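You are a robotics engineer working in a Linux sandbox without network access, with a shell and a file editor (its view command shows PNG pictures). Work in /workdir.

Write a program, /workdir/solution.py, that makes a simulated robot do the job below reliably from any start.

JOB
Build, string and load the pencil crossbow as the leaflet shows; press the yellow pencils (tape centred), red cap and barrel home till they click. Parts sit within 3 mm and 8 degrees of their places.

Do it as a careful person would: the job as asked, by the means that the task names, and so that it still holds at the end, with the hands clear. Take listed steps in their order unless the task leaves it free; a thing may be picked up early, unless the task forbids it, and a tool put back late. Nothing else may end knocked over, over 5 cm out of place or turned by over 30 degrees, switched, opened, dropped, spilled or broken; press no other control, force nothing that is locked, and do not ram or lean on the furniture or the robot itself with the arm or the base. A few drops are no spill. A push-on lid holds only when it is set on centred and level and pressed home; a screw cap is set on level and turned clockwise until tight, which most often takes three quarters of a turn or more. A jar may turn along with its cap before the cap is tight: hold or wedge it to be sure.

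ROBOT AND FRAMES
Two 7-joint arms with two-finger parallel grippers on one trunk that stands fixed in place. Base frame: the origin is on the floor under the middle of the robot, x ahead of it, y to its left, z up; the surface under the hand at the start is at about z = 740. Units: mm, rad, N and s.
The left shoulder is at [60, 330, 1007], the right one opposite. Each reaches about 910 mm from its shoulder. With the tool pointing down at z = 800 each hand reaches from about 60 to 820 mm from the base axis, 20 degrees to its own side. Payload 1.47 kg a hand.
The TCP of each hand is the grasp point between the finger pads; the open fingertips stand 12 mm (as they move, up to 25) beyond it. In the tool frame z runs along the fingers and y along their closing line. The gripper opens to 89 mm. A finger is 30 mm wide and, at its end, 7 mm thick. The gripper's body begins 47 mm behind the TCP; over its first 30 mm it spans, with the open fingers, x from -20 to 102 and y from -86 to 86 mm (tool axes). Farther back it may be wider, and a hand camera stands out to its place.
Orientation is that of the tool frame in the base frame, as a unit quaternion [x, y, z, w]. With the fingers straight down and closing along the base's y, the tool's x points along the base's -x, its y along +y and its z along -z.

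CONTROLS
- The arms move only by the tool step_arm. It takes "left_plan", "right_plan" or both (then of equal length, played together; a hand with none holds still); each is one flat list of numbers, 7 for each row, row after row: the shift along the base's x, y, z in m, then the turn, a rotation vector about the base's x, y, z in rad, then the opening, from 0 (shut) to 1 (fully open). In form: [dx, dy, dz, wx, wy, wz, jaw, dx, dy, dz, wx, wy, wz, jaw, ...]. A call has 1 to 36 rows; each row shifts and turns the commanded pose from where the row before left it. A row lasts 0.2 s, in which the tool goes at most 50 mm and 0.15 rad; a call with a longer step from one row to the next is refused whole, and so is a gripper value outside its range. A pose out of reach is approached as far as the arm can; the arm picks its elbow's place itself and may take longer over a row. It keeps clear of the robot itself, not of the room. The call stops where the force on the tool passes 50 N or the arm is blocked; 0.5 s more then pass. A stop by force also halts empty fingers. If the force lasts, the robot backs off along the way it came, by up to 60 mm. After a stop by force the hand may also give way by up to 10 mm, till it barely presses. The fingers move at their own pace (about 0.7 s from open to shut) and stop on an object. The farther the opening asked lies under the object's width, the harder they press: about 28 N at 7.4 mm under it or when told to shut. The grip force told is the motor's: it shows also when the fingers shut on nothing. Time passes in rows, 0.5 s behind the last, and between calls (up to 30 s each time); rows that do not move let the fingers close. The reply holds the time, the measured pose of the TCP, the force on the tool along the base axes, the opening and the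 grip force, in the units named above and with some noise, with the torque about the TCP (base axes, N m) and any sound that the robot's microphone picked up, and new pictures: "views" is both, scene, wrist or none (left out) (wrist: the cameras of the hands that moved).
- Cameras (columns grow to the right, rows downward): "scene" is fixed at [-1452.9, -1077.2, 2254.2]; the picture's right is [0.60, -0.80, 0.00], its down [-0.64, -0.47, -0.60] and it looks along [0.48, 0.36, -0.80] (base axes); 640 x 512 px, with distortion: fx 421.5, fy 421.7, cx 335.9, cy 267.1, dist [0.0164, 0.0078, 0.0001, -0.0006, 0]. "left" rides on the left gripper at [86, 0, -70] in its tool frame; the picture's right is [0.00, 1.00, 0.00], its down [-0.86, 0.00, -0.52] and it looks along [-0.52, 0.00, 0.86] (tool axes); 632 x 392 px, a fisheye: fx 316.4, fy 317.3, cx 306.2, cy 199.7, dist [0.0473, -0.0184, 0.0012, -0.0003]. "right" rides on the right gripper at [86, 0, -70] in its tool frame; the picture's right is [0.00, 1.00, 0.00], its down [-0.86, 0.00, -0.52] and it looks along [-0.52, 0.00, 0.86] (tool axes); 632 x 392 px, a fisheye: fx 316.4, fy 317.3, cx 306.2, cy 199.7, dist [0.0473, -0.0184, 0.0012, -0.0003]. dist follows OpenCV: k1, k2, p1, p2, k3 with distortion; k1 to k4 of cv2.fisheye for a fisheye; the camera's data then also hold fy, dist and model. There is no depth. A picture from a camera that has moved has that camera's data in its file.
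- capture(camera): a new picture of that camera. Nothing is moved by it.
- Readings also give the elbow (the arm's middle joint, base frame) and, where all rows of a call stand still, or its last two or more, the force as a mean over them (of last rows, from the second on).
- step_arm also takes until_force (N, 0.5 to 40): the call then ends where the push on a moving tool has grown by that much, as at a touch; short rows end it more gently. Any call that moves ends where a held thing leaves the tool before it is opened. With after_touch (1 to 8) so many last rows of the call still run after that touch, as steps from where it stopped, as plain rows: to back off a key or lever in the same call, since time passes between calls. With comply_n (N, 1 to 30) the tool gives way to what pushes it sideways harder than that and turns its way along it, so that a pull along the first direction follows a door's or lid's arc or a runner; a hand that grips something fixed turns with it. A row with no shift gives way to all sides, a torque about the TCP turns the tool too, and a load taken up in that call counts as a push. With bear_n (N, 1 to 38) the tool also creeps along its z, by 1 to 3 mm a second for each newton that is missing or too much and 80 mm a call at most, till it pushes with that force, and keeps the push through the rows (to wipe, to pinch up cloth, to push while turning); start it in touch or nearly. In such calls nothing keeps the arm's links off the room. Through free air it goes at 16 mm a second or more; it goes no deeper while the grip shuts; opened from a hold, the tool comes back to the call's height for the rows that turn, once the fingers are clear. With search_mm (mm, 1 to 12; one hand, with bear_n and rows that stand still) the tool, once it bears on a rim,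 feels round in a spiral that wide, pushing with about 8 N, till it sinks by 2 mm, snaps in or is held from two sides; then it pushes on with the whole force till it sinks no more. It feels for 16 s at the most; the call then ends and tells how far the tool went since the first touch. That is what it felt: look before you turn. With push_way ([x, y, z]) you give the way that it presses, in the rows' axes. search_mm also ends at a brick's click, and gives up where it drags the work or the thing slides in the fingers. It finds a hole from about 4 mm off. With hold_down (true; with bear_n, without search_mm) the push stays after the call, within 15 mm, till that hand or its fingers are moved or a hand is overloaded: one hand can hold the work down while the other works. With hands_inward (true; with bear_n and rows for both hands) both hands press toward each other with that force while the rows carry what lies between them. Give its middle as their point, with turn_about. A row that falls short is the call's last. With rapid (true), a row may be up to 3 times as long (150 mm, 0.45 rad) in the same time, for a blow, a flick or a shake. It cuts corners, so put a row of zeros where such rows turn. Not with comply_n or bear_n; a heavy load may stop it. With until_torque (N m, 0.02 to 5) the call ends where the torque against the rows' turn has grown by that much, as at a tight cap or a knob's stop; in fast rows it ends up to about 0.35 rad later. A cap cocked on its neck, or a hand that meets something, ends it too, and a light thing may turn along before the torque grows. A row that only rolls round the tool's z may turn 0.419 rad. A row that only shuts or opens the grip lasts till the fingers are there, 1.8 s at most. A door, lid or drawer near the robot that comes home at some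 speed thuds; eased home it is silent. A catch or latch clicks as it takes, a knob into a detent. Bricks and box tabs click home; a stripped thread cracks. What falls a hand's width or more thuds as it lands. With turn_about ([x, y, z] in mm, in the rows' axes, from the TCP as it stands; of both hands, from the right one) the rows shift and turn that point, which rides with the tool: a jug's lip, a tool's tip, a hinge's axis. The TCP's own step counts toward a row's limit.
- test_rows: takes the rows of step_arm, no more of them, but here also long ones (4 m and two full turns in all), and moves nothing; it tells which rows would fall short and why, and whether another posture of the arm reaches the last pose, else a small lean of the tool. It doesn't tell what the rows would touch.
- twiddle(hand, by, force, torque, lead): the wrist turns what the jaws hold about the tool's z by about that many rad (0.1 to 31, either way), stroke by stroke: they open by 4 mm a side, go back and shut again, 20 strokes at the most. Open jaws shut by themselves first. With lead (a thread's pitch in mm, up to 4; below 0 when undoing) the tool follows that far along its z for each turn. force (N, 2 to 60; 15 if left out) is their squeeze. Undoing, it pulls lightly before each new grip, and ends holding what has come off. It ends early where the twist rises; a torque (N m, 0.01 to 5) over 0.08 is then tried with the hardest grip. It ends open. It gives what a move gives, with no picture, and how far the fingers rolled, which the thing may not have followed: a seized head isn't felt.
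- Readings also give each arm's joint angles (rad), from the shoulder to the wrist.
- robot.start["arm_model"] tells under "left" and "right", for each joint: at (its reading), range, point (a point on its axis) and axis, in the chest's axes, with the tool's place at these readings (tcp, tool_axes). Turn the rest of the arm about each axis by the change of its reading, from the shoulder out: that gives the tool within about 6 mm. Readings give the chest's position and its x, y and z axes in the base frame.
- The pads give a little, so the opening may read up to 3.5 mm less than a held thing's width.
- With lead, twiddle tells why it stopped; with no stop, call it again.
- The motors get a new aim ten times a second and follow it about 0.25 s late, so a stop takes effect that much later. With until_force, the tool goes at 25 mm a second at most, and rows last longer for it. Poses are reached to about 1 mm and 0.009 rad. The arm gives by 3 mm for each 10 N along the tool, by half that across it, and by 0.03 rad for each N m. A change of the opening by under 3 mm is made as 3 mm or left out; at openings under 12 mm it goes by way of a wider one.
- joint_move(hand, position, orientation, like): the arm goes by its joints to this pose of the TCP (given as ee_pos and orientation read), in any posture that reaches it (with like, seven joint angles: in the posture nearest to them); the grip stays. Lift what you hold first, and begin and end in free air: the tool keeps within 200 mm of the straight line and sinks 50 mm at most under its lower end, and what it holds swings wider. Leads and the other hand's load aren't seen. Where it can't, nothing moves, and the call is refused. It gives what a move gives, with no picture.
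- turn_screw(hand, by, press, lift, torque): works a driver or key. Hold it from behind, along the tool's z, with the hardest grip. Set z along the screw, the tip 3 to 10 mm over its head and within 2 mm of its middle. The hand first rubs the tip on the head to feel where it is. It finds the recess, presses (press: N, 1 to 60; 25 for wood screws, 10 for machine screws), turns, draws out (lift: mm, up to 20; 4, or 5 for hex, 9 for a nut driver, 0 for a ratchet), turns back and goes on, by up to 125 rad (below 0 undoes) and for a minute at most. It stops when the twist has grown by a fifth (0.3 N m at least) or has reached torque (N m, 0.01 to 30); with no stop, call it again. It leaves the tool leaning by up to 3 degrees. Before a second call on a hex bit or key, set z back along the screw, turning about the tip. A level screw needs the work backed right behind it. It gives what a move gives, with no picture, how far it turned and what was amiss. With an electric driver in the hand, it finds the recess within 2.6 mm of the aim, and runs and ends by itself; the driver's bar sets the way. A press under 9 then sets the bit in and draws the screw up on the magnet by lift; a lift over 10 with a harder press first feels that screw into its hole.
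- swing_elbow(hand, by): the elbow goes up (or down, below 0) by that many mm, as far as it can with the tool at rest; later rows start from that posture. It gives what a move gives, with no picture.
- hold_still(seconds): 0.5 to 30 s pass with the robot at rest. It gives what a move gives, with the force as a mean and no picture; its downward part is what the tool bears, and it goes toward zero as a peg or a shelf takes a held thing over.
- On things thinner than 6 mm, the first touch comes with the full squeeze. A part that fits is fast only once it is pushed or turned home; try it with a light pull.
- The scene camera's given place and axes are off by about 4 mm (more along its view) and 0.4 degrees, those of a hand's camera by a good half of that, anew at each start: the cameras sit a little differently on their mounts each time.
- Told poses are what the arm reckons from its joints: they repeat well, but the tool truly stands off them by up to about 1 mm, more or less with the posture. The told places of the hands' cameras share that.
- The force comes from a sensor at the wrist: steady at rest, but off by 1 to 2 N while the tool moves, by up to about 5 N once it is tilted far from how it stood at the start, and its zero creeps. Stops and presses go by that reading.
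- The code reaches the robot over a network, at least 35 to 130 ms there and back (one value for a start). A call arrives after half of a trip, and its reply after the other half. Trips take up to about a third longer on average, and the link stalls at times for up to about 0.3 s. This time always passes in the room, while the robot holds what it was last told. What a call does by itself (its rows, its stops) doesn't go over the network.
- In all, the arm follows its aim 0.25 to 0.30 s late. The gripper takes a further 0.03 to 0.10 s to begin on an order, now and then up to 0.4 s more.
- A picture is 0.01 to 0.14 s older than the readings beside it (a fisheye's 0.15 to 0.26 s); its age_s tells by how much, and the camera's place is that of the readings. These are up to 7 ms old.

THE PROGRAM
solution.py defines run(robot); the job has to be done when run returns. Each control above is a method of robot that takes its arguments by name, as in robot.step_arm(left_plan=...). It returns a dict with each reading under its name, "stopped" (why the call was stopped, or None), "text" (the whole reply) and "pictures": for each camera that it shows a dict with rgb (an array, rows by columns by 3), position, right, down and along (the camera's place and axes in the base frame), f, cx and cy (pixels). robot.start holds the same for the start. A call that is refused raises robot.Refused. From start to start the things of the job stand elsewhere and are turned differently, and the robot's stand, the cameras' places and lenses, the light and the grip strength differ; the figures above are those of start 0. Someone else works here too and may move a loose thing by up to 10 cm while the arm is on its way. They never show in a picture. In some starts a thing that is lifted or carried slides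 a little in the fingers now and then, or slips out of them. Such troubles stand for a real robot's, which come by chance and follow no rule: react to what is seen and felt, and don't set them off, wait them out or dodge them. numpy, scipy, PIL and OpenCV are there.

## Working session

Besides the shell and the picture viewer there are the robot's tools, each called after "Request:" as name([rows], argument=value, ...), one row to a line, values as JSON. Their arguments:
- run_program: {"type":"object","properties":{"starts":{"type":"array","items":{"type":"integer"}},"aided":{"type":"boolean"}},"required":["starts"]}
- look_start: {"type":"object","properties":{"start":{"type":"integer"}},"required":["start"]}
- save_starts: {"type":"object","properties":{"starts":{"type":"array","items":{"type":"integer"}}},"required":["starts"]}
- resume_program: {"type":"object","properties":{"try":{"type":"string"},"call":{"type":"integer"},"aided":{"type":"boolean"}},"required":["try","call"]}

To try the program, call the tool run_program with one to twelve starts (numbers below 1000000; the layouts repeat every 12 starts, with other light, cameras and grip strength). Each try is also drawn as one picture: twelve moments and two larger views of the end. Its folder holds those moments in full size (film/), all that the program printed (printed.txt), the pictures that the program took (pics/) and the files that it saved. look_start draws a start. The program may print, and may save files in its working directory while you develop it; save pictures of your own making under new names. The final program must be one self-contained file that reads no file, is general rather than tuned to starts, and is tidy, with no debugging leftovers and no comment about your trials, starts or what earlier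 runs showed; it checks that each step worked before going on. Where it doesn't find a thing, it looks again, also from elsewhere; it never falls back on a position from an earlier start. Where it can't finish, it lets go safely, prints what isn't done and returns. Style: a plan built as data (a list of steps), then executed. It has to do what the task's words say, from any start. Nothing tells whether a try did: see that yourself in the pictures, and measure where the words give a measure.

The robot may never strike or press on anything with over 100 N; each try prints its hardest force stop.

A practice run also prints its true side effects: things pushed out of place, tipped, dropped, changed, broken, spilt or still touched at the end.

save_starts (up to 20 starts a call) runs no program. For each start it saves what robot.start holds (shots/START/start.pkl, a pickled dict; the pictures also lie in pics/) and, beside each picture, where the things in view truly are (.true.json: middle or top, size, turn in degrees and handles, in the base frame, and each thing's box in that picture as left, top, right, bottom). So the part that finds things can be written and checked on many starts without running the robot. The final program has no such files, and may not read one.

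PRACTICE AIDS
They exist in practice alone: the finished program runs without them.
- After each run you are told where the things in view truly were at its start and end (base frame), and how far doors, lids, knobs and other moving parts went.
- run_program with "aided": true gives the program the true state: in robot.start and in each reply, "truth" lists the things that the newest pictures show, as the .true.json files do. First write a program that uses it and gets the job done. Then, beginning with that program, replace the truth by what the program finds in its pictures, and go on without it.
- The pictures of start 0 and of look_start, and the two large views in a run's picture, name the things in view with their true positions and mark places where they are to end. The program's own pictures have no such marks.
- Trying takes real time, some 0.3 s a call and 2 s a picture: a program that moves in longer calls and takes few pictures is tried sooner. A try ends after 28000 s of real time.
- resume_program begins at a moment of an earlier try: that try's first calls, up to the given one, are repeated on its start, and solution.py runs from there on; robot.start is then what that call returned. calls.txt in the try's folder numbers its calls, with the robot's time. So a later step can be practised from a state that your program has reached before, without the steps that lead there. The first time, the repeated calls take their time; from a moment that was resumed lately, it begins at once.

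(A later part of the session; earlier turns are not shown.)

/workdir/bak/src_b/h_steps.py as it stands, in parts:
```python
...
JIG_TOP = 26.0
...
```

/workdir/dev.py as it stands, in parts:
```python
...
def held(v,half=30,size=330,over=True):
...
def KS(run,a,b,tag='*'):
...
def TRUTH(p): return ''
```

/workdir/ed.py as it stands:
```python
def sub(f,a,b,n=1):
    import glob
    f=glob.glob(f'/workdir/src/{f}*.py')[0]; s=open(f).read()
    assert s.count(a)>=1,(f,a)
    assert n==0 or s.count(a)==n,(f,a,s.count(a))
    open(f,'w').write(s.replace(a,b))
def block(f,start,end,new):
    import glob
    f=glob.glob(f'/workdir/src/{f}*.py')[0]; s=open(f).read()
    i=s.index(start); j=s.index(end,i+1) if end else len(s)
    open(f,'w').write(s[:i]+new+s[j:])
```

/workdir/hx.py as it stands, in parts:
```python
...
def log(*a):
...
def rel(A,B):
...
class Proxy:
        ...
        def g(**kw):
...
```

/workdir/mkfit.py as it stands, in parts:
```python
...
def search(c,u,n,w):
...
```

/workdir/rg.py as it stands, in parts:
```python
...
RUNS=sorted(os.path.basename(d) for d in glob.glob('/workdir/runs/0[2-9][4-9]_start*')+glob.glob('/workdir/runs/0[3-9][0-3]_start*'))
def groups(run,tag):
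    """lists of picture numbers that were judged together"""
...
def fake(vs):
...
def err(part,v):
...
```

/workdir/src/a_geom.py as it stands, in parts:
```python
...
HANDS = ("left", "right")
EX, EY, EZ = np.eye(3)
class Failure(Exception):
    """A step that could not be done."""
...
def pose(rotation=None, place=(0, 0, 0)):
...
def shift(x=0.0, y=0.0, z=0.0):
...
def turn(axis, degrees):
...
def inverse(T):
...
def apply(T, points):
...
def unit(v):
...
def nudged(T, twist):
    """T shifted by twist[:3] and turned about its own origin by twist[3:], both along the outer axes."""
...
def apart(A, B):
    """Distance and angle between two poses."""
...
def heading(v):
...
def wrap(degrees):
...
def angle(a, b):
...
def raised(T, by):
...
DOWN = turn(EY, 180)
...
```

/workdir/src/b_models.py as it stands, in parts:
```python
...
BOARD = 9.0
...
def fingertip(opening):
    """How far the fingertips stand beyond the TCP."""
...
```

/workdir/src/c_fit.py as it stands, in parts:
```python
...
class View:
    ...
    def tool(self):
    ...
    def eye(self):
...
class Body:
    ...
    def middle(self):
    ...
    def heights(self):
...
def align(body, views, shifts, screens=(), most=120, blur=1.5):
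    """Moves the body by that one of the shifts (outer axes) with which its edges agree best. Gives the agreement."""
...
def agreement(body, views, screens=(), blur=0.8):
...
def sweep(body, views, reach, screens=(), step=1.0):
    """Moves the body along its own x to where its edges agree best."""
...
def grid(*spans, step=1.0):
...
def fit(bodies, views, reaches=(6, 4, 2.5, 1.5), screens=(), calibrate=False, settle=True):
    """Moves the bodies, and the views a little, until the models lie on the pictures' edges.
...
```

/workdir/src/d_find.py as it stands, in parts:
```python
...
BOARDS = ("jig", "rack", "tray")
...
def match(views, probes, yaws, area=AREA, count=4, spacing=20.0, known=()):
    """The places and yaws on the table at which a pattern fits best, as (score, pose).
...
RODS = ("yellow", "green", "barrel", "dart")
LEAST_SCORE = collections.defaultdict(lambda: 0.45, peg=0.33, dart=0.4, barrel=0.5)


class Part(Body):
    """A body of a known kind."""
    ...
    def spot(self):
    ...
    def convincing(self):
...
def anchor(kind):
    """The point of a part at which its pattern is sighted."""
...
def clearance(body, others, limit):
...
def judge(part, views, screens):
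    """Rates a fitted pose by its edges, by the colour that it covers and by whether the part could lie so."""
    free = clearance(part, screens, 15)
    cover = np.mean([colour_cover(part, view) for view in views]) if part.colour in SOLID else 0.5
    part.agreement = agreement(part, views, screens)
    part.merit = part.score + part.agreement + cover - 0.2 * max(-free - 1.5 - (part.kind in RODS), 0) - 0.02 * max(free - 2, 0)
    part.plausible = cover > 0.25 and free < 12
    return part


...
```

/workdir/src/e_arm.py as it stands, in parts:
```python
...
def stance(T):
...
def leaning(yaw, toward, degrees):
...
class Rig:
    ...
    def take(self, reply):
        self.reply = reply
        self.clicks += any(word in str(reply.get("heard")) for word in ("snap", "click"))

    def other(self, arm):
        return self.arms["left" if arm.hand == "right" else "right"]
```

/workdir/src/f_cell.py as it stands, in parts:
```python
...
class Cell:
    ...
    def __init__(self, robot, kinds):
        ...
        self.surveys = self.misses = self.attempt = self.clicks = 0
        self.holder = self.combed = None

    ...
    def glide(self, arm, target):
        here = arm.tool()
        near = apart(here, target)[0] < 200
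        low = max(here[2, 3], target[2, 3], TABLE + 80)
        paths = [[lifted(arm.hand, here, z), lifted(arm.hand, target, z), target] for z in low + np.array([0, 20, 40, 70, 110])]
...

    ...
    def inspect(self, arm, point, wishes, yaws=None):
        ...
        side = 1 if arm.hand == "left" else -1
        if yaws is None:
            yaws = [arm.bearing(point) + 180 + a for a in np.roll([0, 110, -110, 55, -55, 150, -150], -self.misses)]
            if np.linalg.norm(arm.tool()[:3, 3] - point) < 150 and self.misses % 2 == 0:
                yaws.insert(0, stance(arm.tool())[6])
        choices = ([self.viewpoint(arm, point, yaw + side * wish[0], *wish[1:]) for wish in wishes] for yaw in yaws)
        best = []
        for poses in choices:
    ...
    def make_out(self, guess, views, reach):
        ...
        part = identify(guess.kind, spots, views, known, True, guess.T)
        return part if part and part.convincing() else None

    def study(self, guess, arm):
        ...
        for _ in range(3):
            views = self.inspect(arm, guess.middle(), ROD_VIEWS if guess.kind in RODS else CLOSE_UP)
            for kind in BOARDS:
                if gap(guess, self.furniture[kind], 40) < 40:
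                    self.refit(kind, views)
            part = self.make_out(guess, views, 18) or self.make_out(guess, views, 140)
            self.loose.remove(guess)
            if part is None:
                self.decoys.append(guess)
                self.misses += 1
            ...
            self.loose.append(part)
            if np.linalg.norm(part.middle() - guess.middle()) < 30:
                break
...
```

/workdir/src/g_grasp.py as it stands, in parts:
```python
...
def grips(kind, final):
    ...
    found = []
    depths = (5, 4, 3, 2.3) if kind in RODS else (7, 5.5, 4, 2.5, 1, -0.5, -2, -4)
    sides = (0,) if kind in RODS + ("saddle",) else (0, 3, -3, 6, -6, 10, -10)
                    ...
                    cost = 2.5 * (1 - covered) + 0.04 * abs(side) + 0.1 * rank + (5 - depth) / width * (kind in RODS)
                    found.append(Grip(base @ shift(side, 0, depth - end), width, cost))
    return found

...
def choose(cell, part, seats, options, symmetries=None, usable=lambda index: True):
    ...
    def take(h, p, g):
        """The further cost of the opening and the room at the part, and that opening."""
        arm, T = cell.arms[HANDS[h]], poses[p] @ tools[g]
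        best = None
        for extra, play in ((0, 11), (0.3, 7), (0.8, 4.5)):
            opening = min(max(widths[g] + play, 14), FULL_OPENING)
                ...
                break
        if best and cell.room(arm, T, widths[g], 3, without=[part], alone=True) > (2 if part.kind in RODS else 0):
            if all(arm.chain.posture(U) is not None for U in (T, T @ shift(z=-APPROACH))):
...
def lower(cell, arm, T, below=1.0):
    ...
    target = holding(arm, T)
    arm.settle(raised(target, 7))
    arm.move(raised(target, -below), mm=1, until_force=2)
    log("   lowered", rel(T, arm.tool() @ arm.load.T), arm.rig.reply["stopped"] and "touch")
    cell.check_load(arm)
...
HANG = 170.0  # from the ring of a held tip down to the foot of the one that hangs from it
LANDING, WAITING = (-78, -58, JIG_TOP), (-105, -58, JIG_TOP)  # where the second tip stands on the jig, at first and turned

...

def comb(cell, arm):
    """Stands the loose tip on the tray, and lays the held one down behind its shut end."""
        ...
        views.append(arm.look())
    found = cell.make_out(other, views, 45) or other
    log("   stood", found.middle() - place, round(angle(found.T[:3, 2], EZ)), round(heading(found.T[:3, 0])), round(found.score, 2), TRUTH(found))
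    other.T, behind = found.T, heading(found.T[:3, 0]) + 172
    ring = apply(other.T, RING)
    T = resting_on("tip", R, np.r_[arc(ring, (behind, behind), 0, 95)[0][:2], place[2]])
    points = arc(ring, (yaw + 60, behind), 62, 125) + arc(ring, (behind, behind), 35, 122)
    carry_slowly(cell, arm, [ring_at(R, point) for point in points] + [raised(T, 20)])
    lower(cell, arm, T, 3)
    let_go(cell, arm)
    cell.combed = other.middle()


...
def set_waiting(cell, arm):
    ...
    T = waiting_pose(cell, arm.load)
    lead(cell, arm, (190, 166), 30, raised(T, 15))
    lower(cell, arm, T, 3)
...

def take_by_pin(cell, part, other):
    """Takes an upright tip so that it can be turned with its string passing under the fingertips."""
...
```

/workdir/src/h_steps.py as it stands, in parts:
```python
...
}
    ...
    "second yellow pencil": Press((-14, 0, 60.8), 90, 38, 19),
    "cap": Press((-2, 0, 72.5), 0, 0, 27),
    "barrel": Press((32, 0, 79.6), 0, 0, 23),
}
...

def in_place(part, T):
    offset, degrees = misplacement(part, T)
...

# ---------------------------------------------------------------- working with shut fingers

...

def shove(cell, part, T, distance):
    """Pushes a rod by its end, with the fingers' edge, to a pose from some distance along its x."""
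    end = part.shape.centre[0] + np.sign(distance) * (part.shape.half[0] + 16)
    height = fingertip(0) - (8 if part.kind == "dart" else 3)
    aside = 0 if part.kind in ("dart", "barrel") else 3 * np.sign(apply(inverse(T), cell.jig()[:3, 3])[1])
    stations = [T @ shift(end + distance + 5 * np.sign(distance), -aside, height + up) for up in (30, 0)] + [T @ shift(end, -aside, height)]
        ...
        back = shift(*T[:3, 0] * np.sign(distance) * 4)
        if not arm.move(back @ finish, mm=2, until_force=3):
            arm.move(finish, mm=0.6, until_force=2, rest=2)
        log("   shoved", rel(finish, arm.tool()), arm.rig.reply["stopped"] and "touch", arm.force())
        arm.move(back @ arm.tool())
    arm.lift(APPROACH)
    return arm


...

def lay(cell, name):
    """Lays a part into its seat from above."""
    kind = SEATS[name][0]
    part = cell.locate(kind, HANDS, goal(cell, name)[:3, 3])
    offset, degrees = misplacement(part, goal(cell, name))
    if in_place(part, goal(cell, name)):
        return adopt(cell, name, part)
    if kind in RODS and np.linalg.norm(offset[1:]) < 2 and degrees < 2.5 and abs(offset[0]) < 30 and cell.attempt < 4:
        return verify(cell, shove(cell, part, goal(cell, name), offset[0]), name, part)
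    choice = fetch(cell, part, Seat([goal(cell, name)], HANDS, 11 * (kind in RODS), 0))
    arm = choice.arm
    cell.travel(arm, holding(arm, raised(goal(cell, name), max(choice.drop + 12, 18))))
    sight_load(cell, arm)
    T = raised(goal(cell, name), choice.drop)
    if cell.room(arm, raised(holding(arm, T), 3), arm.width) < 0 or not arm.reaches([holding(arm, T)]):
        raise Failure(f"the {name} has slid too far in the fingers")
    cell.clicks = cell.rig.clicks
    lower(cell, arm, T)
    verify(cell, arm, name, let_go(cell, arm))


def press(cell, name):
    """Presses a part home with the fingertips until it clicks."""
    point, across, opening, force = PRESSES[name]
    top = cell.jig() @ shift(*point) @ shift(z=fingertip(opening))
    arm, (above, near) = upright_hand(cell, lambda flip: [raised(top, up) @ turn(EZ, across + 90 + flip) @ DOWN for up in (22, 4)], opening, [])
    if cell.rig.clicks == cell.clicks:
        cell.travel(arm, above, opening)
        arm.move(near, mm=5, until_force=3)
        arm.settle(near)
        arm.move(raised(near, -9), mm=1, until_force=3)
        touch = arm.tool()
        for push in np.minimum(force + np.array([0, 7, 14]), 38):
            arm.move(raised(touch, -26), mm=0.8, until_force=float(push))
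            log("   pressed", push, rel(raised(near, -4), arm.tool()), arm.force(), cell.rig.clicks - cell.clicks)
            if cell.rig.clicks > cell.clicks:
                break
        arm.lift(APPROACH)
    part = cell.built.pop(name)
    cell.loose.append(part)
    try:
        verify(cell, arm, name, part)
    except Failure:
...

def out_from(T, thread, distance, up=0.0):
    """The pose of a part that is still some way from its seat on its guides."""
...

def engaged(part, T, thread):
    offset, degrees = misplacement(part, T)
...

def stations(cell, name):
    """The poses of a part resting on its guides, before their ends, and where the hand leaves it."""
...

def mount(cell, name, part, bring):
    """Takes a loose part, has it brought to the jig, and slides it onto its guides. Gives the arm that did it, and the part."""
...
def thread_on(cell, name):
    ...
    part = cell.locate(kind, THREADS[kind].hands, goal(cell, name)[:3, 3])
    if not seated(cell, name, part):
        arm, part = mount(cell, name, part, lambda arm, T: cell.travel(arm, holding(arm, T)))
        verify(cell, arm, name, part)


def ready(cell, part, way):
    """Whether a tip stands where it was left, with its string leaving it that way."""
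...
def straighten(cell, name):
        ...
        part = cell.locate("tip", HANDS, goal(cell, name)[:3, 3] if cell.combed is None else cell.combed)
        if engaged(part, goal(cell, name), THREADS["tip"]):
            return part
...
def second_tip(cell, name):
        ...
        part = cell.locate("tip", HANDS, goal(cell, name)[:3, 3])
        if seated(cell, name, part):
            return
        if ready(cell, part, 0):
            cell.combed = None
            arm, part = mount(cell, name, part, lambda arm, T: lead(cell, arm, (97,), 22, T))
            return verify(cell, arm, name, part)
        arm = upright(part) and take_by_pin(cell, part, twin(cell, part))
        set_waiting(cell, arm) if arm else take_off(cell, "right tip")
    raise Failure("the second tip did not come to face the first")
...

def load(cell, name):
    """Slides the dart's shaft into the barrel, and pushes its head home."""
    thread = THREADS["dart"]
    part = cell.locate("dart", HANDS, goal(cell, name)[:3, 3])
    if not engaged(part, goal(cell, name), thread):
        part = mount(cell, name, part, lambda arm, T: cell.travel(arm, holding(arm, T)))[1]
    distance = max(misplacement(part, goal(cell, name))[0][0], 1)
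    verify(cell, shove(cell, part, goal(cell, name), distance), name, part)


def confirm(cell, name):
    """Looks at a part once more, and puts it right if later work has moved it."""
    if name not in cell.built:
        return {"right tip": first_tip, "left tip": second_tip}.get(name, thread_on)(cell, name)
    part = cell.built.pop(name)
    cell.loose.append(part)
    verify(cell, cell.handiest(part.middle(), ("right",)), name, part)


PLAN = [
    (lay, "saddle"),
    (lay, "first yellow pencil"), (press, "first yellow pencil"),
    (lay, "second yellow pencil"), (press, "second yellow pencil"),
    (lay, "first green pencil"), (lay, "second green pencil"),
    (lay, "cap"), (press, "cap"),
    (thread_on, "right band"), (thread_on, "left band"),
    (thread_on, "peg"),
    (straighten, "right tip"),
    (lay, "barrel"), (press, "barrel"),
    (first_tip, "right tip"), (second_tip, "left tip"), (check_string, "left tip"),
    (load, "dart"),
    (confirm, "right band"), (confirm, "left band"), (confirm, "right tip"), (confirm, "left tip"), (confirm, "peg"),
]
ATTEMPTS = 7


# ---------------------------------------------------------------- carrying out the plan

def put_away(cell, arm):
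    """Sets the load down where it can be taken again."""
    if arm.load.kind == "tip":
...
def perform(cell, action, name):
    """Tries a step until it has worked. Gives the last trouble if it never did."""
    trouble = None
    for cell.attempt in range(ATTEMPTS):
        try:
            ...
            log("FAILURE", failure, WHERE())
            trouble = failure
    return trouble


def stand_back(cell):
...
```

```bash
cd /workdir; cp -r src bak/src_f; cat > e1.py <<'E'
from ed import *
# --- perception
sub('d','''LEAST_SCORE = collections.defaultdict(lambda: 0.45, peg=0.33, dart=0.4, barrel=0.5)
''','''LEAST_SCORE = collections.defaultdict(lambda: 0.45, peg=0.33, dart=0.4, barrel=0.5)
LEAST_MERIT = collections.defaultdict(lambda: 1.3, peg=1.1, dart=1.4)
''')
sub('d','''    free = clearance(part, screens, 15)
    cover =''','''    free = clearance(part, screens, 15)
    sunk = -clearance(part, [body for body in screens if body.kind in BOARDS], -1.5 - (part.kind in RODS)) - 1.5 - (part.kind in RODS)
    cover =''')
sub('d','''    part.merit = part.score + part.agreement + cover - 0.2 * max(-free - 1.5 - (part.kind in RODS), 0) - 0.02 * max(free - 2, 0)
''','''    part.merit = part.score + part.agreement + cover - 0.16 * sunk - 0.04 * np.clip(-free - 2, 0, 4) - 0.02 * max(free - 2, 0)
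''')
sub('d','''    sunk = -clearance(part, [body for body in screens if body.kind in BOARDS], -1.5 - (part.kind in RODS)) - 1.5 - (part.kind in RODS)
''','''    sunk = max(-clearance(part, [body for body in screens if body.kind in BOARDS], 0) - 1.5 - (part.kind in RODS), 0)
''')
sub('f','''        return part if part and part.convincing() else None
''','''        least = LEAST_MERIT[guess.kind] - 0.03 * min(self.misses, 4)
        return part if part and part.convincing() and part.merit > least else None
''')
sub('f','''            views = self.inspect(arm, guess.middle(), ROD_VIEWS if guess.kind in RODS else CLOSE_UP)
''','''            point = guess.middle()
            if guess.kind in RODS:
                aslant = sorted(heading(guess.T[:3, 0]) + np.arange(45, 360, 90), key=lambda yaw: -abs(wrap(yaw - arm.bearing(point))))
                views = self.inspect(arm, point, ROD_VIEWS, aslant)
            else:
                views = self.inspect(arm, point, CLOSE_UP)
''')
sub('f','''            part = self.make_out(guess, views, 18) or self.make_out(guess, views, 140)
''','''            part = self.make_out(guess, views, 18)
            if part is None or part.merit < LEAST_MERIT[part.kind] + 0.12:
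                part = max(filter(None, [part, self.make_out(guess, views, 140)]), key=lambda part: part.merit, default=None)
''')
sub('f','''            if np.linalg.norm(part.middle() - guess.middle()) < 30:''','''            if np.linalg.norm(part.middle() - point) < 30:''')
sub('f','''        if yaws is None:
            yaws = [arm.bearing(point) + 180 + a for a in np.roll([0, 110, -110, 55, -55, 150, -150], -self.misses)]
            if np.linalg.norm(arm.tool()[:3, 3] - point) < 150 and self.misses % 2 == 0:
                yaws.insert(0, stance(arm.tool())[6])
        choices = ([self.viewpoint(arm, point, yaw + side * wish[0], *wish[1:]) for wish in wishes] for yaw in yaws)
''','''        if yaws is None:
            yaws = arm.bearing(point) + 180 + np.array([0, 110, -110, 55, -55, 150, -150])
            if np.linalg.norm(arm.tool()[:3, 3] - point) < 150:
                yaws = np.r_[stance(arm.tool())[6], yaws]
        choices = ([self.viewpoint(arm, point, yaw + side * wish[0], *wish[1:]) for wish in wishes] for yaw in np.roll(yaws, -self.misses))
''')
# --- travel
sub('f','''        near = apart(here, target)[0] < 200
''','''        near = apart(here, target)[0] < 200 or arm.load
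''')
sub('e','''        self.clicks += any(word in str(reply.get("heard")) for word in ("snap", "click"))
''','''        self.clicks += any(word in str(reply.get("heard")) for word in ("snap", "click"))
        if "passed its limit" in str(reply["stopped"]):
            raise Failure("a hand ran into something")
''')
# --- grips
sub('g','''    depths = (5, 4, 3, 2.3) if kind in RODS''','''    depths = (5, 4, 3.5, 3, 2.3) if kind in RODS''')
sub('g','''                    found.append(Grip(base @ shift(side, 0, depth - end), width, cost))
''','''                    tape_unseen = kind == "yellow" and apply(inverse(base), np.zeros(3))[0] < -20
                    found.append(Grip(base @ shift(side, 0, depth - end), width, cost + 1.5 * tape_unseen))
''')
sub('g','''        arm, T = cell.arms[HANDS[h]], poses[p] @ tools[g]
        best = None
''','''        arm, T = cell.arms[HANDS[h]], raised(poses[p] @ tools[g], 1.5 * (part.kind in RODS))
        best = None
''')
sub('g','''without=[part], alone=True) > (2 if part.kind in RODS else 0):''','''without=[part], alone=True) > 1.6 * (part.kind in RODS):''')
sub('g','''    arm.settle(raised(target, 7))
    arm.move(raised(target, -below), mm=1, until_force=2)
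''','''    if not arm.move(raised(target, 7), mm=3, until_force=4):
        arm.settle(raised(target, 7))
        arm.move(raised(target, -below), mm=1, until_force=2)
''')
sub('g','''LANDING, WAITING = (-78, -58, JIG_TOP), (-105, -58, JIG_TOP)''','''LANDING, WAITING = (-78, -58, JIG_TOP), (-133, -63, JIG_TOP)''')
sub('g','''lead(cell, arm, (190, 166), 30, raised(T, 15))''','''lead(cell, arm, (190, 171), 30, raised(T, 15))''')
sub('g','''    found = cell.make_out(other, views, 45) or other
    log("   stood", found.middle() - place, round(angle(found.T[:3, 2], EZ)), round(heading(found.T[:3, 0])), round(found.score, 2), TRUTH(found))
''','''    found = cell.make_out(other, views, 45)
    log("   stood", found and (found.middle() - place, round(angle(found.T[:3, 2], EZ)), round(heading(found.T[:3, 0])), round(found.score, 2), TRUTH(found)))
    if found is None or not upright(found) or found.heights()[0] > place[2] + 5:
        return spread_out(cell, arm, R, place)
''')
sub('g','''    carry_slowly(cell, arm, [ring_at(R, point) for point in points] + [raised(T, 20)])
    lower(cell, arm, T, 3)
    let_go(cell, arm)
    cell.combed = other.middle()
''','''    carry_slowly(cell, arm, [ring_at(R, point) for point in points] + [raised(T, 40)])
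    lower(cell, arm, T, 3)
    let_go(cell, arm)
    cell.combed = other.middle()
''')
sub('g','''def comb(cell, arm):''','''def spread_out(cell, arm, R, place):
    """Lays the held tip down well away from the loose one, however short that one hangs."""
    way = unit(arm.tool()[:3, 0] * [1, 1, 0])
    T = resting_on("tip", R, place - 70 * way)
    carry_slowly(cell, arm, [ring_at(R, place + 50 * way + HANG * EZ), raised(T, 40)])
    lower(cell, arm, T, 3)
    twin(cell, let_go(cell, arm)).T = resting_on("tip", np.eye(4), place + 20 * way)
    cell.combed = None


def comb(cell, arm):''')
block('g','def take_by_pin',None,'''def pin_grips(part, other):
    """Grips on an upright tip's pin, with which it can be turned while its string passes under the fingertips."""
    grasp = shift(RING[0], 0, 14) @ turn(EZ, string_way(part, other))
    leans = [(0, 0)] + [(toward, 10) for toward in range(0, 360, 60)]
    return [Grip(grasp @ leaning(yaw, *lean) @ shift(z=-fingertip(6)), 6.2, abs(np.sin(np.radians(yaw))))
            for yaw in range(0, 360, 15) for lean in leans]


def take_by_pin(cell, part):
    choice = choose(cell, part, [Seat([waiting_pose(cell, part)], HANDS, 0, 0)], pin_grips(part, twin(cell, part)))
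    if choice:
        pick(cell, choice, 55)
    return choice and choice.arm


def take_anyhow(cell, parts):
    """Takes whichever of the loose tips is the easier to hold over the tray as it lies, if possible clear of its string."""
    place, choices = apply(cell.furniture["tray"].T, [0, 0, BOARD + 25]), []
    for part, other in (parts, parts[::-1]):
        string = unit(apply(inverse(part.T) @ other.T, RING) - RING)
        options = [grip._replace(cost=grip.cost + 1 + abs(grip.tool[:3, 1] @ string)) for grip in grips("tip", False)]
        options += pin_grips(part, other) * bool(upright(part))
        choices.append(choose(cell, part, [Seat([resting_on("tip", part.T, place)], HANDS, 0, 0)], options))
    choice = min(filter(None, choices), key=lambda c: c.cost, default=None)
    if choice is None:
        cell.misses += 1
        raise Failure("neither tip can be gripped as it lies")
    pick(cell, choice)
    return choice.arm
''')
# --- steps
block('h','def in_place(part, T):','# ---------------------------------------------------------------- working with shut','''def lined_up(part, T):
    """Whether a part has at most to be pushed along its x to be at a pose."""
    offset, degrees = misplacement(part, T)
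    slides = part.kind in RODS or part.kind in THREADS
    return (abs(offset[0]) < (50 if slides else 2.2) and np.hypot(offset[1], 0.7 * offset[2]) < 2.2
            and degrees < (6 if part.kind in THREADS else 4))


def in_place(part, T, within=2.6):
    return lined_up(part, T) and abs(misplacement(part, T)[0][0]) < within


def engaged(part, T):
    """Whether a part is on the rods that guide it to a pose."""
    thread, offset = THREADS[part.kind], apply(inverse(T), part.spot()[:3, 3]) - anchor(part.kind)
    return np.linalg.norm(offset[1:]) < 7 and -15 < -thread.sign * offset[0] < thread.entry


def adopt(cell, name, part):
    """Counts a loose part as built in."""
    cell.loose.remove(part)
    cell.built[name] = Part(part.kind, matched(part, goal(cell, name)))


def disown(cell, name):
    """Counts a part as loose again."""
    cell.loose.append(cell.built.pop(name))
    return cell.loose[-1]


def examine(cell, arm, name):
    """Finds a part that was built in, at its seat or some way off it along its x. Tells whether it was there."""
    part = cell.built[name]
    views = cell.inspect(arm, goal(cell, name)[:3, 3], ROD_VIEWS if part.kind in ("yellow", "green") else CHECK_VIEWS)
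    if not cell.refit("jig", views):
        raise Failure("the jig is not where it was")
    T, screens = goal(cell, name), cell.bodies([part])
    fits = [Part(part.kind, T, (3, 1, 1, 0.001 if part.kind in RODS else 0.03, 0.03, 0.03)) for _ in range(2)]
    sweep(fits[1], views, 45 if part.kind in RODS else 25, screens)
    align(fits[1], views, apply(pose(T[:3, :3]), grid(2, 2, 2)), screens, most=None)
    seen = max((judge(fit([seen], views, (4, 3, 2, 1.5), screens, settle=False), views, screens) for seen in fits), key=lambda p: p.merit)
    log("   verify", name, rel(T, seen.T), [round(float(p.score), 2) for p in fits], [round(float(p.merit), 2) for p in fits], TRUTH(seen))
    if seen.convincing():
        part.T = T @ shift(*misplacement(seen, T)[0][:2]) if lined_up(seen, T) else seen.T
    else:
        cell.misses += 1
    return seen.convincing()


def verify(cell, arm, name):
    """Looks whether a part sits in its place, and pushes it there if it has only to go along its x."""
    for pushes in range(3):
        if not examine(cell, arm, name) or not lined_up(cell.built[name], goal(cell, name)):
            break
        part = cell.built[name]
        within = min((1.5 if part.kind in ("yellow", "green") else 2.1) + 0.3 * cell.attempt + 0.4 * pushes, 2.6)
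        if in_place(part, goal(cell, name), within if pushes < 2 else 2.6):
            return
        if pushes < 2:
            arm = shove(cell, name) if part.kind in RODS else readjust(cell, name)
    disown(cell, name)
    raise Failure(f"the {name} is not in its place")


''')
sub('h','''def shove(cell, part, T, distance):
    """Pushes a rod by its end, with the fingers' edge, to a pose from some distance along its x."""
''','''def shove(cell, name):
    """Pushes a rod by its end, with the fingers' edge, along its x into its place. Gives the arm that did it."""
    part, T = cell.built[name], goal(cell, name)
    distance = misplacement(part, T)[0][0]
''')
sub('h','''else 3 * np.sign(apply(inverse(T), cell.jig()[:3, 3])[1])''','''else 5 * np.sign(apply(inverse(T), cell.jig()[:3, 3])[1])''')
sub('h','''        if not arm.move(back @ finish, mm=2, until_force=3):
            arm.move(finish, mm=0.6, until_force=2, rest=2)
''','''        if abs(distance) < 4 or any(not arm.move(back @ finish, mm=2, until_force=3) for _ in range(4)):
            arm.move(finish, mm=0.6, until_force=2, rest=2)
''')
sub('h','''        arm.move(back @ arm.tool())
    arm.lift(APPROACH)
''','''        arm.move(back @ arm.tool())
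        part.T = T
    arm.lift(APPROACH)
''')
block('h','def lay(cell, name):','def out_from','''def lay(cell, name):
    """Lays a part into its seat from above."""
    kind = SEATS[name][0]
    part = cell.locate(kind, HANDS, goal(cell, name)[:3, 3])
    arm = cell.handiest(part.middle())
    if not lined_up(part, goal(cell, name)) or cell.attempt == 4:
        choice = fetch(cell, part, Seat([goal(cell, name)], HANDS, 11 * (kind in RODS), 0))
        arm = choice.arm
        cell.travel(arm, holding(arm, raised(goal(cell, name), max(choice.drop + 12, 18))))
        sight_load(cell, arm)
        T = raised(goal(cell, name), choice.drop)
        if cell.room(arm, raised(holding(arm, T), 3), arm.width) < 0 or not arm.reaches([holding(arm, T)]):
            raise Failure(f"the {name} has slid too far in the fingers")
        cell.clicks = cell.rig.clicks
        lower(cell, arm, T)
        part = let_go(cell, arm)
        part.T = goal(cell, name)
    adopt(cell, name, part)
    verify(cell, arm, name)


def press(cell, name):
    """Presses a part home with the fingertips until it clicks."""
    if name not in cell.built:
        lay(cell, name)
    point, across, opening, force = PRESSES[name]
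    aside = (inverse(cell.jig()) @ cell.built[name].T - SEATS[name][1])[0, 3]
    top = cell.jig() @ shift(*point) @ shift(aside, 0, fingertip(opening))
    arm, (above, near) = upright_hand(cell, lambda flip: [raised(top, up) @ turn(EZ, across + 90 + flip) @ DOWN for up in (22, 4)], opening, [])
    if cell.rig.clicks == cell.clicks:
        cell.travel(arm, above, opening)
        arm.move(near, mm=5, until_force=3)
        arm.settle(near)
        arm.move(raised(near, -9), mm=1, until_force=3)
        touch = arm.tool()
        for push in np.minimum(force + np.array([0, 7, 14]), 38):
            arm.move(raised(touch, -26), mm=0.8, until_force=float(push))
            log("   pressed", push, rel(raised(near, -4), arm.tool()), arm.force(), cell.rig.clicks - cell.clicks)
            if cell.rig.clicks > cell.clicks:
                break
        arm.lift(APPROACH)
    if cell.rig.clicks == cell.clicks:
        disown(cell, name)
        raise Failure(f"the {name} did not click")
    if not examine(cell, arm, name):
        raise Failure(f"the {name} was not made out")


''')
sub('h','''    "cap": Press((-2, 0, 72.5), 0, 0, 27),''','''    "cap": Press((-2.5, 0, 72.5), 0, 0, 27),''')
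block('h','def engaged(part, T, thread):','def stations','')
block('h','def mount(cell, name, part, bring):','def ready(','''def mount(cell, name, part, bring=None):
    """Takes a loose part, has it brought to the jig, and slides it onto its guides. Gives the arm that did it."""
    thread, poses = THREADS[part.kind], stations(cell, name)
    if engaged(part, goal(cell, name)):
        adopt(cell, name, part)
        return cell.handiest(part.middle(), thread.hands)
    arm = fetch(cell, part, Seat(poses, thread.hands, 0, 0)).arm
    if bring:
        bring(arm, raised(poses[0], 9))
    else:
        cell.travel(arm, holding(arm, raised(poses[0], 9)))
    if thread.sign > 0:
        hold_jig(cell, arm, [holding(arm, T) for T in [raised(poses[2], APPROACH)] + poses[1:]])
    enter(cell, arm, name, thread)
    adopt(cell, name, let_go(cell, arm))
    free_jig(cell)
    return arm


def grip_on_guides(cell, name):
    """Grips a sleeve where it sits on its pencils, and has the jig held."""
    part, T = disown(cell, name), goal(cell, name)
    thread = THREADS[part.kind]
    part.T = out_from(T, thread, -misplacement(part, T)[0][0])
    poses = [part.T] + stations(cell, name)[1:]
    choice = choose(cell, part, [Seat(poses, thread.hands, 0, 0)], grips(part.kind, True), [np.eye(4)])
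    if choice is None:
        raise Failure(f"the {name} can't be gripped where it sits")
    pick(cell, choice, lift=0)
    hold_jig(cell, choice.arm, [U @ choice.grip.tool for U in [raised(T, APPROACH)] + poses])
    return choice.arm


def readjust(cell, name):
    """Slides a sleeve along its pencils into its place. Gives the arm that did it."""
    arm, T = grip_on_guides(cell, name), goal(cell, name)
    if apply(inverse(T) @ arm.tool(), arm.load.T[:3, 3])[0] < 0:
        slide(cell, arm, T, THREADS[arm.load.kind])
    else:
        arm.move(holding(arm, T), mm=1, until_force=8, rest=2)
    adopt(cell, name, let_go(cell, arm))
    free_jig(cell)
    return arm


def thread_on(cell, name):
    """Slides a band or the peg onto its pair of pencils while the other hand holds the jig."""
    kind = SEATS[name][0]
    verify(cell, mount(cell, name, cell.locate(kind, THREADS[kind].hands, goal(cell, name)[:3, 3])), name)


''')
sub('h','''        if engaged(part, goal(cell, name), THREADS["tip"]):''','''        if engaged(part, goal(cell, name)):''')
sub('h','''    if not seated(cell, name, part):
        arm, part = mount(cell, name, part, bring)
        verify(cell, arm, name, part)
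''','''    verify(cell, mount(cell, name, part, bring), name)
''')
sub('h','''    part = cell.built.pop(name)
    cell.loose.append(part)
    arm = grip_on_guides(cell, name, part)
    arm.move(holding(arm, stations''','''    arm = grip_on_guides(cell, name)
    arm.move(holding(arm, stations''')
sub('h','''        if seated(cell, name, part):
            return
        if ready(cell, part, 0):
            cell.combed = None
            arm, part = mount(cell, name, part, lambda arm, T: lead(cell, arm, (97,), 22, T))
            return verify(cell, arm, name, part)
        arm = upright(part) and take_by_pin(cell, part, twin(cell, part))
''','''        if engaged(part, goal(cell, name)) or ready(cell, part, 0):
            cell.combed = None
            return verify(cell, mount(cell, name, part, lambda arm, T: lead(cell, arm, (97,), 22, T)), name)
        arm = upright(part) and take_by_pin(cell, part)
''')
block('h','def load(cell, name):','ATTEMPTS = 7','''def load(cell, name):
    """Slides the dart's shaft into the barrel, and pushes its head home."""
    arm = mount(cell, name, cell.locate("dart", HANDS, goal(cell, name)[:3, 3]))
    verify(cell, arm if cell.attempt else shove(cell, name), name)


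def confirm(cell, name):
    """Looks at a sleeve once more, and slides it back if later work has moved it. A tip in its way comes off for that."""
    tip = {"right band": "right tip", "left band": "left tip"}.get(name)
    for needed in filter(None, (name, tip)):
        if needed not in cell.built:
            {"right tip": first_tip, "left tip": second_tip}.get(needed, thread_on)(cell, needed)
    arm = cell.handiest(goal(cell, name)[:3, 3], ("right",))
    for _ in range(2):
        if not examine(cell, arm, name):
            raise Failure(f"the {name} was not made out")
        if in_place(cell.built[name], goal(cell, name)):
            return
        cell.misses += 1
    if tip:
        take_off(cell, tip)
    verify(cell, arm, name)
    raise Failure(f"the {name} had moved out of its place")


PLAN = [
    (lay, "saddle"),
    (lay, "first yellow pencil"), (press, "first yellow pencil"),
    (lay, "second yellow pencil"), (press, "second yellow pencil"),
    (lay, "first green pencil"), (lay, "second green pencil"),
    (lay, "cap"), (press, "cap"),
    (thread_on, "right band"), (thread_on, "left band"),
    (thread_on, "peg"),
    (straighten, "right tip"),
    (lay, "barrel"), (press, "barrel"),
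    (first_tip, "right tip"), (confirm, "right band"),
    (second_tip, "left tip"), (confirm, "left band"), (check_string, "left tip"),
    (load, "dart"),
    (confirm, "right tip"), (confirm, "peg"),
]
''')
sub('h','''    trouble = None
    for cell.attempt in range(ATTEMPTS):''','''    trouble, cell.misses = None, 0
    for cell.attempt in range(ATTEMPTS):''')
E
python e1.py && grep -n "def empty_hands" -A18 src/h_steps.py
```

```text
512:def empty_hands(cell):
513-    """Lets go of the jig, and sets down what a hand still holds: at worst, on whatever is under it."""
514-    free_jig(cell)
515-    for arm in cell.arms.values():
516-        try:
517-            cell.check_load(arm)
518-            if arm.load:
519-                arm.lift(25, until_force=6)
520-                put_away(cell, arm)
521-        except Failure:
522-            if arm.load:
523-                arm.move(raised(arm.tool(), TABLE + fingertip(arm.width) - arm.tool()[2, 3]), mm=4, until_force=2)
524-                let_go(cell, arm)
525-
526-
527-def perform(cell, action, name):
528-    """Tries a step until it has worked. Gives the last trouble if it never did."""
529-    trouble, cell.misses = None, 0
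530-    for cell.attempt in range(ATTEMPTS):
```

```bash
cd /workdir; cat > e1.py <<'E'
from ed import *
sub('h','''(50 if slides else 2.2)''','''(50 if slides else 2)''')
sub('h','''    return np.linalg.norm(offset[1:]) < 7 and -15''','''    return np.linalg.norm(offset[1:]) < thread.rise - 1.5 and -15''')
sub('h','''    """Counts a loose part as built in."""
    cell.loose.remove(part)
    cell.built[name] = Part(part.kind, matched(part, goal(cell, name)))
''','''    """Counts a loose part as built in, for the time being."""
    cell.loose.remove(part)
    cell.built[name], cell.unverified = Part(part.kind, matched(part, goal(cell, name))), name
''')
sub('f','''        self.holder = self.combed = None''','''        self.holder = self.combed = self.unverified = None''')
block('h','def verify(cell, arm, name):','# ---------------------------------------------------------------- working with shut','''def verify(cell, arm, name):
    """Looks whether a part sits in its place, and pushes it there if it has only to go along its x."""
    kind = SEATS[name][0]
    for pushes in range(3):
        if not examine(cell, arm, name) or not lined_up(cell.built[name], goal(cell, name)):
            break
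        within = (1.5 if kind in ("yellow", "green") else 2.1) + 0.55 * pushes + 0.3 * cell.attempt
        if in_place(cell.built[name], goal(cell, name), min(within, 2.6)):
            cell.unverified = None
            return
        if pushes < 2:
            arm = shove(cell, name) if kind in RODS else readjust(cell, name)
    raise Failure(f"the {name} is not in its place")


''')
sub('h','''    verify(cell, arm if cell.attempt else shove(cell, name), name)
''','''    if misplacement(cell.built[name], goal(cell, name))[0][0] > 2:
        arm = shove(cell, name)
    verify(cell, arm, name)
''')
sub('h','''    """Lets go of the jig, and sets down what a hand still holds: at worst, on whatever is under it."""
    free_jig(cell)
    for arm in cell.arms.values():
        try:
''','''    """Lets go of the jig, and sets down what a hand still holds: at worst, on whatever is under it."""
    for arm in cell.arms.values():
        held = arm.load and arm.load.kind in THREADS and Part(arm.load.kind, arm.tool() @ arm.load.T)
        if held and any(engaged(held, goal(cell, name)) for name, (kind, _) in SEATS.items() if kind == held.kind):
            let_go(cell, arm)
    free_jig(cell)
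    for arm in cell.arms.values():
        try:
''')
sub('h','''            trouble = failure
''','''            trouble = failure
            if cell.unverified in cell.built:
                disown(cell, cell.unverified)
''')
E
python e1.py
cat > t.py <<'E'
from rg import *
for run in RUNS:
    for v in KS(run,0,9999,'sightload'):
        L=v.load
        if L.kind not in RODS: continue
        c=fake([v]); out=[]
        for sw in (0,1):
            p=Part(L.kind,L.T,(0.8, 0.15, 0.25, 0.002, 0.004, 0.002),v.hand)
            if sw: sweep(p,[v],12,step=0.5)
            fit([p],[v],(3,2,1.5),settle=False)
            e=err(Part(L.kind,v.tool()@p.T),v)
            al=e[0]@(v.tool()@p.T)[:3,0] if e else np.nan
            out.append(f'd {rel(L.T,p.T)[0]:5.1f} err {al:5.1f} s {p.score:.2f} a {agreement(p,[v],(),1.5):.3f}')
        print(run[-3:],L.kind[:5],f'mid {L.middle()[0]:4.0f} |',' | '.join(out))
E
export OMP_NUM_THREADS=1; python t.py | sort -k2,2 -k4,4n
```

```text
113 barre mid  -25 | d  -0.2 err  -1.0 s 0.33 a 0.613 | d  -1.7 err  -2.5 s 0.40 a 0.758
115 barre mid   -1 | d  -0.3 err  -0.2 s 0.68 a 0.921 | d  -0.3 err  -0.2 s 0.67 a 0.925
111 barre mid    0 | d   0.1 err  -3.1 s 0.54 a 0.449 | d   2.6 err  -0.7 s 0.66 a 0.911
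112 barre mid    0 | d   0.2 err  -2.9 s 0.52 a 0.374 | d   3.9 err   0.8 s 0.71 a 0.870
113 barre mid   -0 | d  -0.5 err  -0.4 s 0.66 a 0.886 | d  -0.6 err  -0.5 s 0.66 a 0.894
116 barre mid   -0 | d  -0.3 err  -1.5 s 0.55 a 0.680 | d  -0.4 err  -1.6 s 0.55 a 0.687
110 barre mid    3 | d   0.2 err  -4.0 s 0.48 a 0.351 | d  10.9 err   6.7 s 0.59 a 0.644
113 dart mid   12 | d   0.0 err  -1.1 s 0.53 a 0.166 | d   0.9 err  -0.2 s 0.52 a 0.203
116 dart mid   13 | d  -0.4 err  -0.9 s 0.60 a 0.201 | d  -0.5 err  -0.9 s 0.60 a 0.197
111 green mid  -16 | d   0.2 err  -0.0 s 0.64 a 0.814 | d   3.3 err   3.1 s 0.64 a 0.817
113 green mid  -16 | d  -0.1 err  -6.6 s 0.20 a 0.266 | d   4.7 err  -1.8 s 0.25 a 0.559
115 green mid  -16 | d  -0.3 err   0.9 s 0.58 a 0.885 | d  -0.6 err   0.6 s 0.60 a 0.888
116 green mid  -16 | d  -0.2 err   0.3 s 0.65 a 0.821 | d   1.6 err   2.2 s 0.64 a 0.832
116 green mid  -16 | d  -0.2 err   0.7 s 0.69 a 0.783 | d   1.9 err   2.8 s 0.70 a 0.775
118 green mid  -16 | d   0.2 err   0.7 s 0.24 a 0.653 | d   3.0 err   3.6 s 0.24 a 0.736
108 green mid  -15 | d  -0.0 err   0.3 s 0.70 a 0.868 | d  -0.8 err  -0.5 s 0.70 a 0.881
108 green mid  -15 | d  -0.3 err   0.1 s 0.73 a 0.911 | d  -0.3 err   0.1 s 0.73 a 0.911
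110 green mid  -15 | d  -0.1 err  -0.6 s 0.68 a 0.835 | d  -0.6 err  -1.1 s 0.66 a 0.833
110 green mid  -15 | d  -0.2 err  -0.4 s 0.69 a 0.726 | d   2.8 err   2.7 s 0.70 a 0.856
111 green mid  -15 | d  -0.1 err  -0.1 s 0.65 a 0.775 | d   2.1 err   2.1 s 0.65 a 0.854
112 green mid  -15 | d   0.3 err   1.2 s 0.65 a 0.799 | d   1.2 err   2.1 s 0.67 a 0.885
112 green mid  -15 | d  -0.4 err   0.0 s 0.63 a 0.861 | d   1.9 err   2.4 s 0.61 a 0.874
113 green mid  -15 | d  -0.2 err  -0.2 s 0.65 a 0.845 | d  -0.2 err  -0.2 s 0.65 a 0.845
115 green mid  -15 | d   0.3 err   0.5 s 0.66 a 0.840 | d   2.6 err   2.8 s 0.65 a 0.902
117 green mid  -15 | d   0.4 err  -0.6 s 0.64 a 0.861 | d   3.2 err   2.2 s 0.61 a 0.911
117 green mid  -15 | d  -0.1 err  -0.3 s 0.63 a 0.871 | d   2.0 err   1.8 s 0.60 a 0.880
118 green mid  -15 | d  -0.1 err   0.5 s 0.54 a 0.813 | d  -0.4 err   0.1 s 0.55 a 0.821
118 green mid   71 | d   0.2 err   0.7 s 0.34 a 0.489 | d  11.0 err  11.5 s 0.28 a 0.586
109 yello mid  -72 | d  -0.2 err   0.8 s 0.40 a 0.434 | d  -7.2 err  -6.2 s 0.43 a 0.555
109 yello mid  -72 | d  -0.3 err   0.9 s 0.46 a 0.429 | d  -1.3 err  -0.1 s 0.46 a 0.502
116 yello mid  -72 | d  -0.1 err   0.8 s 0.43 a 0.463 | d  -1.7 err  -0.8 s 0.43 a 0.524
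117 yello mid  -72 | d  -0.2 err   1.2 s 0.50 a 0.484 | d  -1.6 err  -0.2 s 0.49 a 0.563
111 yello mid   71 | d   0.3 err  -1.2 s 0.62 a 0.675 | d   1.1 err  -0.3 s 0.61 a 0.724
112 yello mid   71 | d  -0.1 err  -1.9 s 0.62 a 0.530 | d   2.8 err   1.0 s 0.65 a 0.702
113 yello mid   71 | d  -0.1 err  -1.8 s 0.60 a 0.518 | d   2.4 err   0.8 s 0.64 a 0.710
108 yello mid   72 | d   0.6 err  -0.4 s 0.62 a 0.659 | d   1.1 err   0.1 s 0.62 a 0.666
108 yello mid   72 | d   0.6 err  -0.5 s 0.67 a 0.680 | d   1.4 err   0.3 s 0.66 a 0.693
110 yello mid   72 | d   0.3 err   0.0 s 0.59 a 0.626 | d   1.0 err   0.7 s 0.60 a 0.662
110 yello mid   72 | d   0.4 err   0.0 s 0.63 a 0.663 | d   1.0 err   0.6 s 0.62 a 0.680
111 yello mid   72 | d  -0.0 err  -1.2 s 0.49 a 0.430 | d   4.0 err   2.8 s 0.48 a 0.637
112 yello mid   72 | d  -0.1 err  -1.4 s 0.50 a 0.459 | d   3.7 err   2.4 s 0.50 a 0.712
113 yello mid   72 | d   0.6 err   0.9 s 0.56 a 0.644 | d   1.5 err   1.8 s 0.55 a 0.685
115 yello mid   72 | d   0.4 err   0.2 s 0.59 a 0.674 | d   1.5 err   1.3 s 0.57 a 0.738
115 yello mid   72 | d   0.5 err  -0.0 s 0.58 a 0.651 | d   1.1 err   0.6 s 0.58 a 0.666
117 yello mid   72 | d  -0.1 err  -2.0 s 0.47 a 0.468 | d   4.8 err   3.0 s 0.49 a 0.750
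118 yello mid   72 | d  -0.0 err  -0.5 s 0.62 a 0.643 | d   1.3 err   0.8 s 0.58 a 0.744
118 yello mid   72 | d  -0.1 err  -0.9 s 0.38 a 0.423 | d   4.3 err   3.5 s 0.40 a 0.640
116 yello mid   73 | d   0.1 err   0.6 s 0.62 a 0.655 | d   0.6 err   1.1 s 0.60 a 0.671
```

```bash
cd /workdir; cat > r2.py <<'E'
from rg import *
for run in RUNS:
    if len(sys.argv)>1 and not any(a in run for a in sys.argv[1:]): continue
    lines={int(l.split()[0]):l for l in open(f'runs/{run}/log.txt') if re.match(r'\s*\d+\s+verify',l)}
    for ns in groups(run,'verify')+groups(run,'examine'):
        if ns[-1] not in lines: continue
        name=re.search(r'verify (.*?) \[',lines[ns[-1]]).group(1); vs=views(run,ns); c=fake(vs); kind=SEATS[name][0]
        if name not in c.built:
            p=min((b for b in c.loose if b.kind==kind),key=lambda b:np.linalg.norm(b.T[:3,3]-goal(c,name)[:3,3]))
            adopt(c,name,p)
        c.inspect=lambda *a:vs; got=[]
        import dev; dev.log=lambda *a:got.append(a) if 'verify' in a[0] else 0
        t0=time.time(); ok=examine(c,None,name); p=c.built[name]; g=got[-1]
        e=err(Part(kind,goal(c,name)@nudged(np.eye(4),g[2]*[1,1,1,.01745,.01745,.01745])),vs[-1]); e=e[0]@goal(c,name)[:3,:3] if e else np.zeros(3)
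        odd=not ok or not in_place(p,goal(c,name),1.5) or np.abs(e[:2]).max()>1.3
        if odd or len(sys.argv)>1: print(run[-3:],ns[-1],name,ok,g[2],g[3],g[4],'err',e,f'{time.time()-t0:.1f}s',flush=True)
E
export OMP_NUM_THREADS=1; (python r1.py tip,band,peg,cap,saddle > v/r1a.txt 2>&1 &) ; time python r2.py
```

```text
109 164 first yellow pencil True [-2.34  0.32  0.26  0.    0.1  -0.05] [0.7, 0.72] [1.78, 1.86] err [-0.43  0.25 -0.13] 0.6s
109 247 second yellow pencil True [-2.34  0.2   0.15  0.    0.05 -0.2 ] [0.65, 0.67] [1.64, 1.71] err [-0.1   0.25 -0.24] 0.6s
110 315 second green pencil True [ 1.7   0.57  0.58  0.    0.3  -0.32] [0.84, 0.89] [2.06, 2.2] err [0.64 0.15 0.39] 0.5s
110 817 barrel False [-28.33   1.25  -1.96  -0.    -0.04   0.1 ] [0.21, 0.21] [0.28, 0.45] err [-52.31  -0.15  35.62] 0.5s
112 276 first green pencil True [-3.27 -0.01  0.07  0.    0.    0.2 ] [0.84, 0.9] [2.1, 2.29] err [-0.29  0.58 -0.12] 0.6s
112 787 barrel True [ 2.7   0.69  0.08 -0.    0.09  0.35] [0.69, 0.81] [1.63, 2.18] err [-0.38 -0.41  0.66] 0.5s
113 185 first yellow pencil True [ 0.48  0.02  0.27 -0.    0.25  0.32] [0.76, 0.76] [2.02, 2.02] err [ 1.31 -0.43 -0.14] 0.7s
113 671 peg True [-0.07 -0.28 -0.21  0.11  1.26  0.01] [0.72, 0.72] [1.51, 1.51] err [-1.99  0.69  0.09] 0.5s
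113 786 barrel True [-0.96  0.06 -0.23 -0.    5.25 -1.07] [0.64, 0.45] [2.05, 1.51] err [-1.41  1.09 -0.65] 0.6s
113 1162 left band True [ 8.48 -0.22 -0.34  0.17 -0.34 -2.6 ] [0.24, 0.68] [0.72, 1.43] err [ 1.09 -0.18  0.25] 0.5s
115 165 first yellow pencil True [-1.53 -0.09  0.27 -0.    0.15 -0.08] [0.72, 0.72] [1.9, 1.9] err [-0.71  0.12 -0.14] 0.7s
116 1131 dart True [35.33 -0.98 -3.59 -0.    3.52 -0.26] [0.22, 0.78] [0.73, 1.57] err [-0.17 -0.22  0.94] 0.5s
116 1161 dart True [27.75 -0.54 -2.87 -0.    2.81  0.11] [0.22, 0.79] [0.72, 1.59] err [0.5  0.31 0.27] 0.5s
116 1198 left band True [-21.12  -0.7    0.45  -1.46  -0.37  -0.37] [0.52, 0.77] [1.09, 1.58] err [-29.     0.12   1.05] 0.4s
117 236 first yellow pencil True [-2.17  0.66  0.17  0.    0.13  0.12] [0.71, 0.71] [1.82, 1.85] err [-0.61 -0.32 -0.23] 0.6s
117 261 first yellow pencil True [-2.08  0.67  0.23  0.    0.18  0.13] [0.71, 0.71] [1.83, 1.85] err [-0.55 -0.26 -0.17] 0.6s
117 280 first yellow pencil True [-0.07 -0.05  0.17  0.   -0.03  0.2 ] [0.77, 0.77] [2.0, 2.0] err [-0.04 -1.59 -0.23] 0.6s
117 456 cap True [-0.59 -0.09  1.14  0.35 -0.05 -0.09] [0.79, 0.79] [2.23, 2.23] err [-1.4   0.24  0.35] 0.6s
real	1m10.981s
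user	1m9.875s
sys	0m0.236s
```

```bash
cd /workdir; cat > e1.py <<'E'
from ed import *
sub('h','''    fits = [Part(part.kind, T, (3, 1, 1, 0.001 if part.kind in RODS else 0.03, 0.03, 0.03)) for _ in range(2)]
    sweep(fits[1], views, 45 if part.kind in RODS else 25, screens)
''','''    spread = (3, 1, 1, 0.001 if part.kind in RODS else 0.03, 0.03, 0.03)
    fits = [Part(part.kind, T @ shift(along), spread) for along in (0, misplacement(part, T)[0][0])]
    sweep(fits[1], views, 45 if part.kind in RODS else 10, screens)
''')
sub('h','''(1.5 if kind in ("yellow", "green") else 2.1)''','''(1.5 if kind == "green" else 2.1)''')
E
python e1.py; export OMP_NUM_THREADS=1; python r2.py 116 | tail -8; sleep 200; grep -c . v/r1a.txt; grep "<<<\|WIDE" v/r1a.txt
```

```text
116 822 barrel True [-0.06 -0.36  0.1   0.   -0.3  -0.34] [0.82, 0.81] [2.21, 2.21] err [0.64 0.12 0.7 ] 0.5s
116 921 right tip True [ 0.14  0.52  0.06 -0.14  0.08  0.14] [0.79, 0.79] [2.07, 2.07] err [-0.36  0.07 -0.12] 0.3s
116 1043 left tip True [-0.01  0.09  0.22  0.08  1.4  -0.02] [0.82, 0.82] [2.21, 2.21] err [-0.03  0.07  0.05] 0.3s
116 1131 dart True [35.32 -0.98 -3.59 -0.    3.53 -0.23] [0.22, 0.77] [0.73, 1.56] err [-0.18 -0.23  0.94] 0.5s
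116 1161 dart True [27.75 -0.54 -2.87 -0.    2.82  0.1 ] [0.22, 0.79] [0.72, 1.59] err [0.5  0.32 0.27] 0.5s
116 1186 dart True [ 1.22 -0.75 -1.33  0.    0.11 -0.8 ] [0.85, 0.84] [1.65, 1.65] err [ 0.14 -0.1   0.32] 0.5s
116 1192 right band True [-0.02 -0.04  0.17 -0.54  0.2  -0.76] [0.74, 0.74] [1.47, 1.47] err [-0.37  0.18  0.76] 0.3s
116 1198 left band True [ 8.19  0.15 -0.12  1.17  0.21 -0.06] [0.52, 0.76] [1.09, 1.54] err [0.31 0.97 0.49] 0.3s
53
108 443 cap guess 342 off WIDE None 8.6s 
108 487 cap guess 413 off WIDE None 3.8s 
108 531 cap guess 289 off WIDE None 8.9s 
108 619 cap guess 350 off WIDE None 3.5s 
108 696 cap guess 411 off WIDE None 4.4s 
108 740 cap guess 306 off WIDE None 8.7s 
108 828 cap guess 350 off WIDE None 9.3s 
110 349 cap guess 77 off WIDE score 0.61 merit 2.08 yaw -66.6 slope 0.0 err [0.51 1.   0.42] tyaw -67.0 ttilt 0 12.8s 
112 390 band guess 52 off WIDE None 4.9s <<<<
112 413 band guess 52 off WIDE score 0.70 merit 1.62 yaw 153.2 slope -0.0 err [0.12 0.25 1.18] tyaw 64.0 ttilt 0 6.5s 
113 486 band guess 1 off  score 0.60 merit 1.46 yaw -100.9 slope 0.0 err [-1.32  1.42 -0.44] tyaw -11.0 ttilt 0 2.1s <<<<
```

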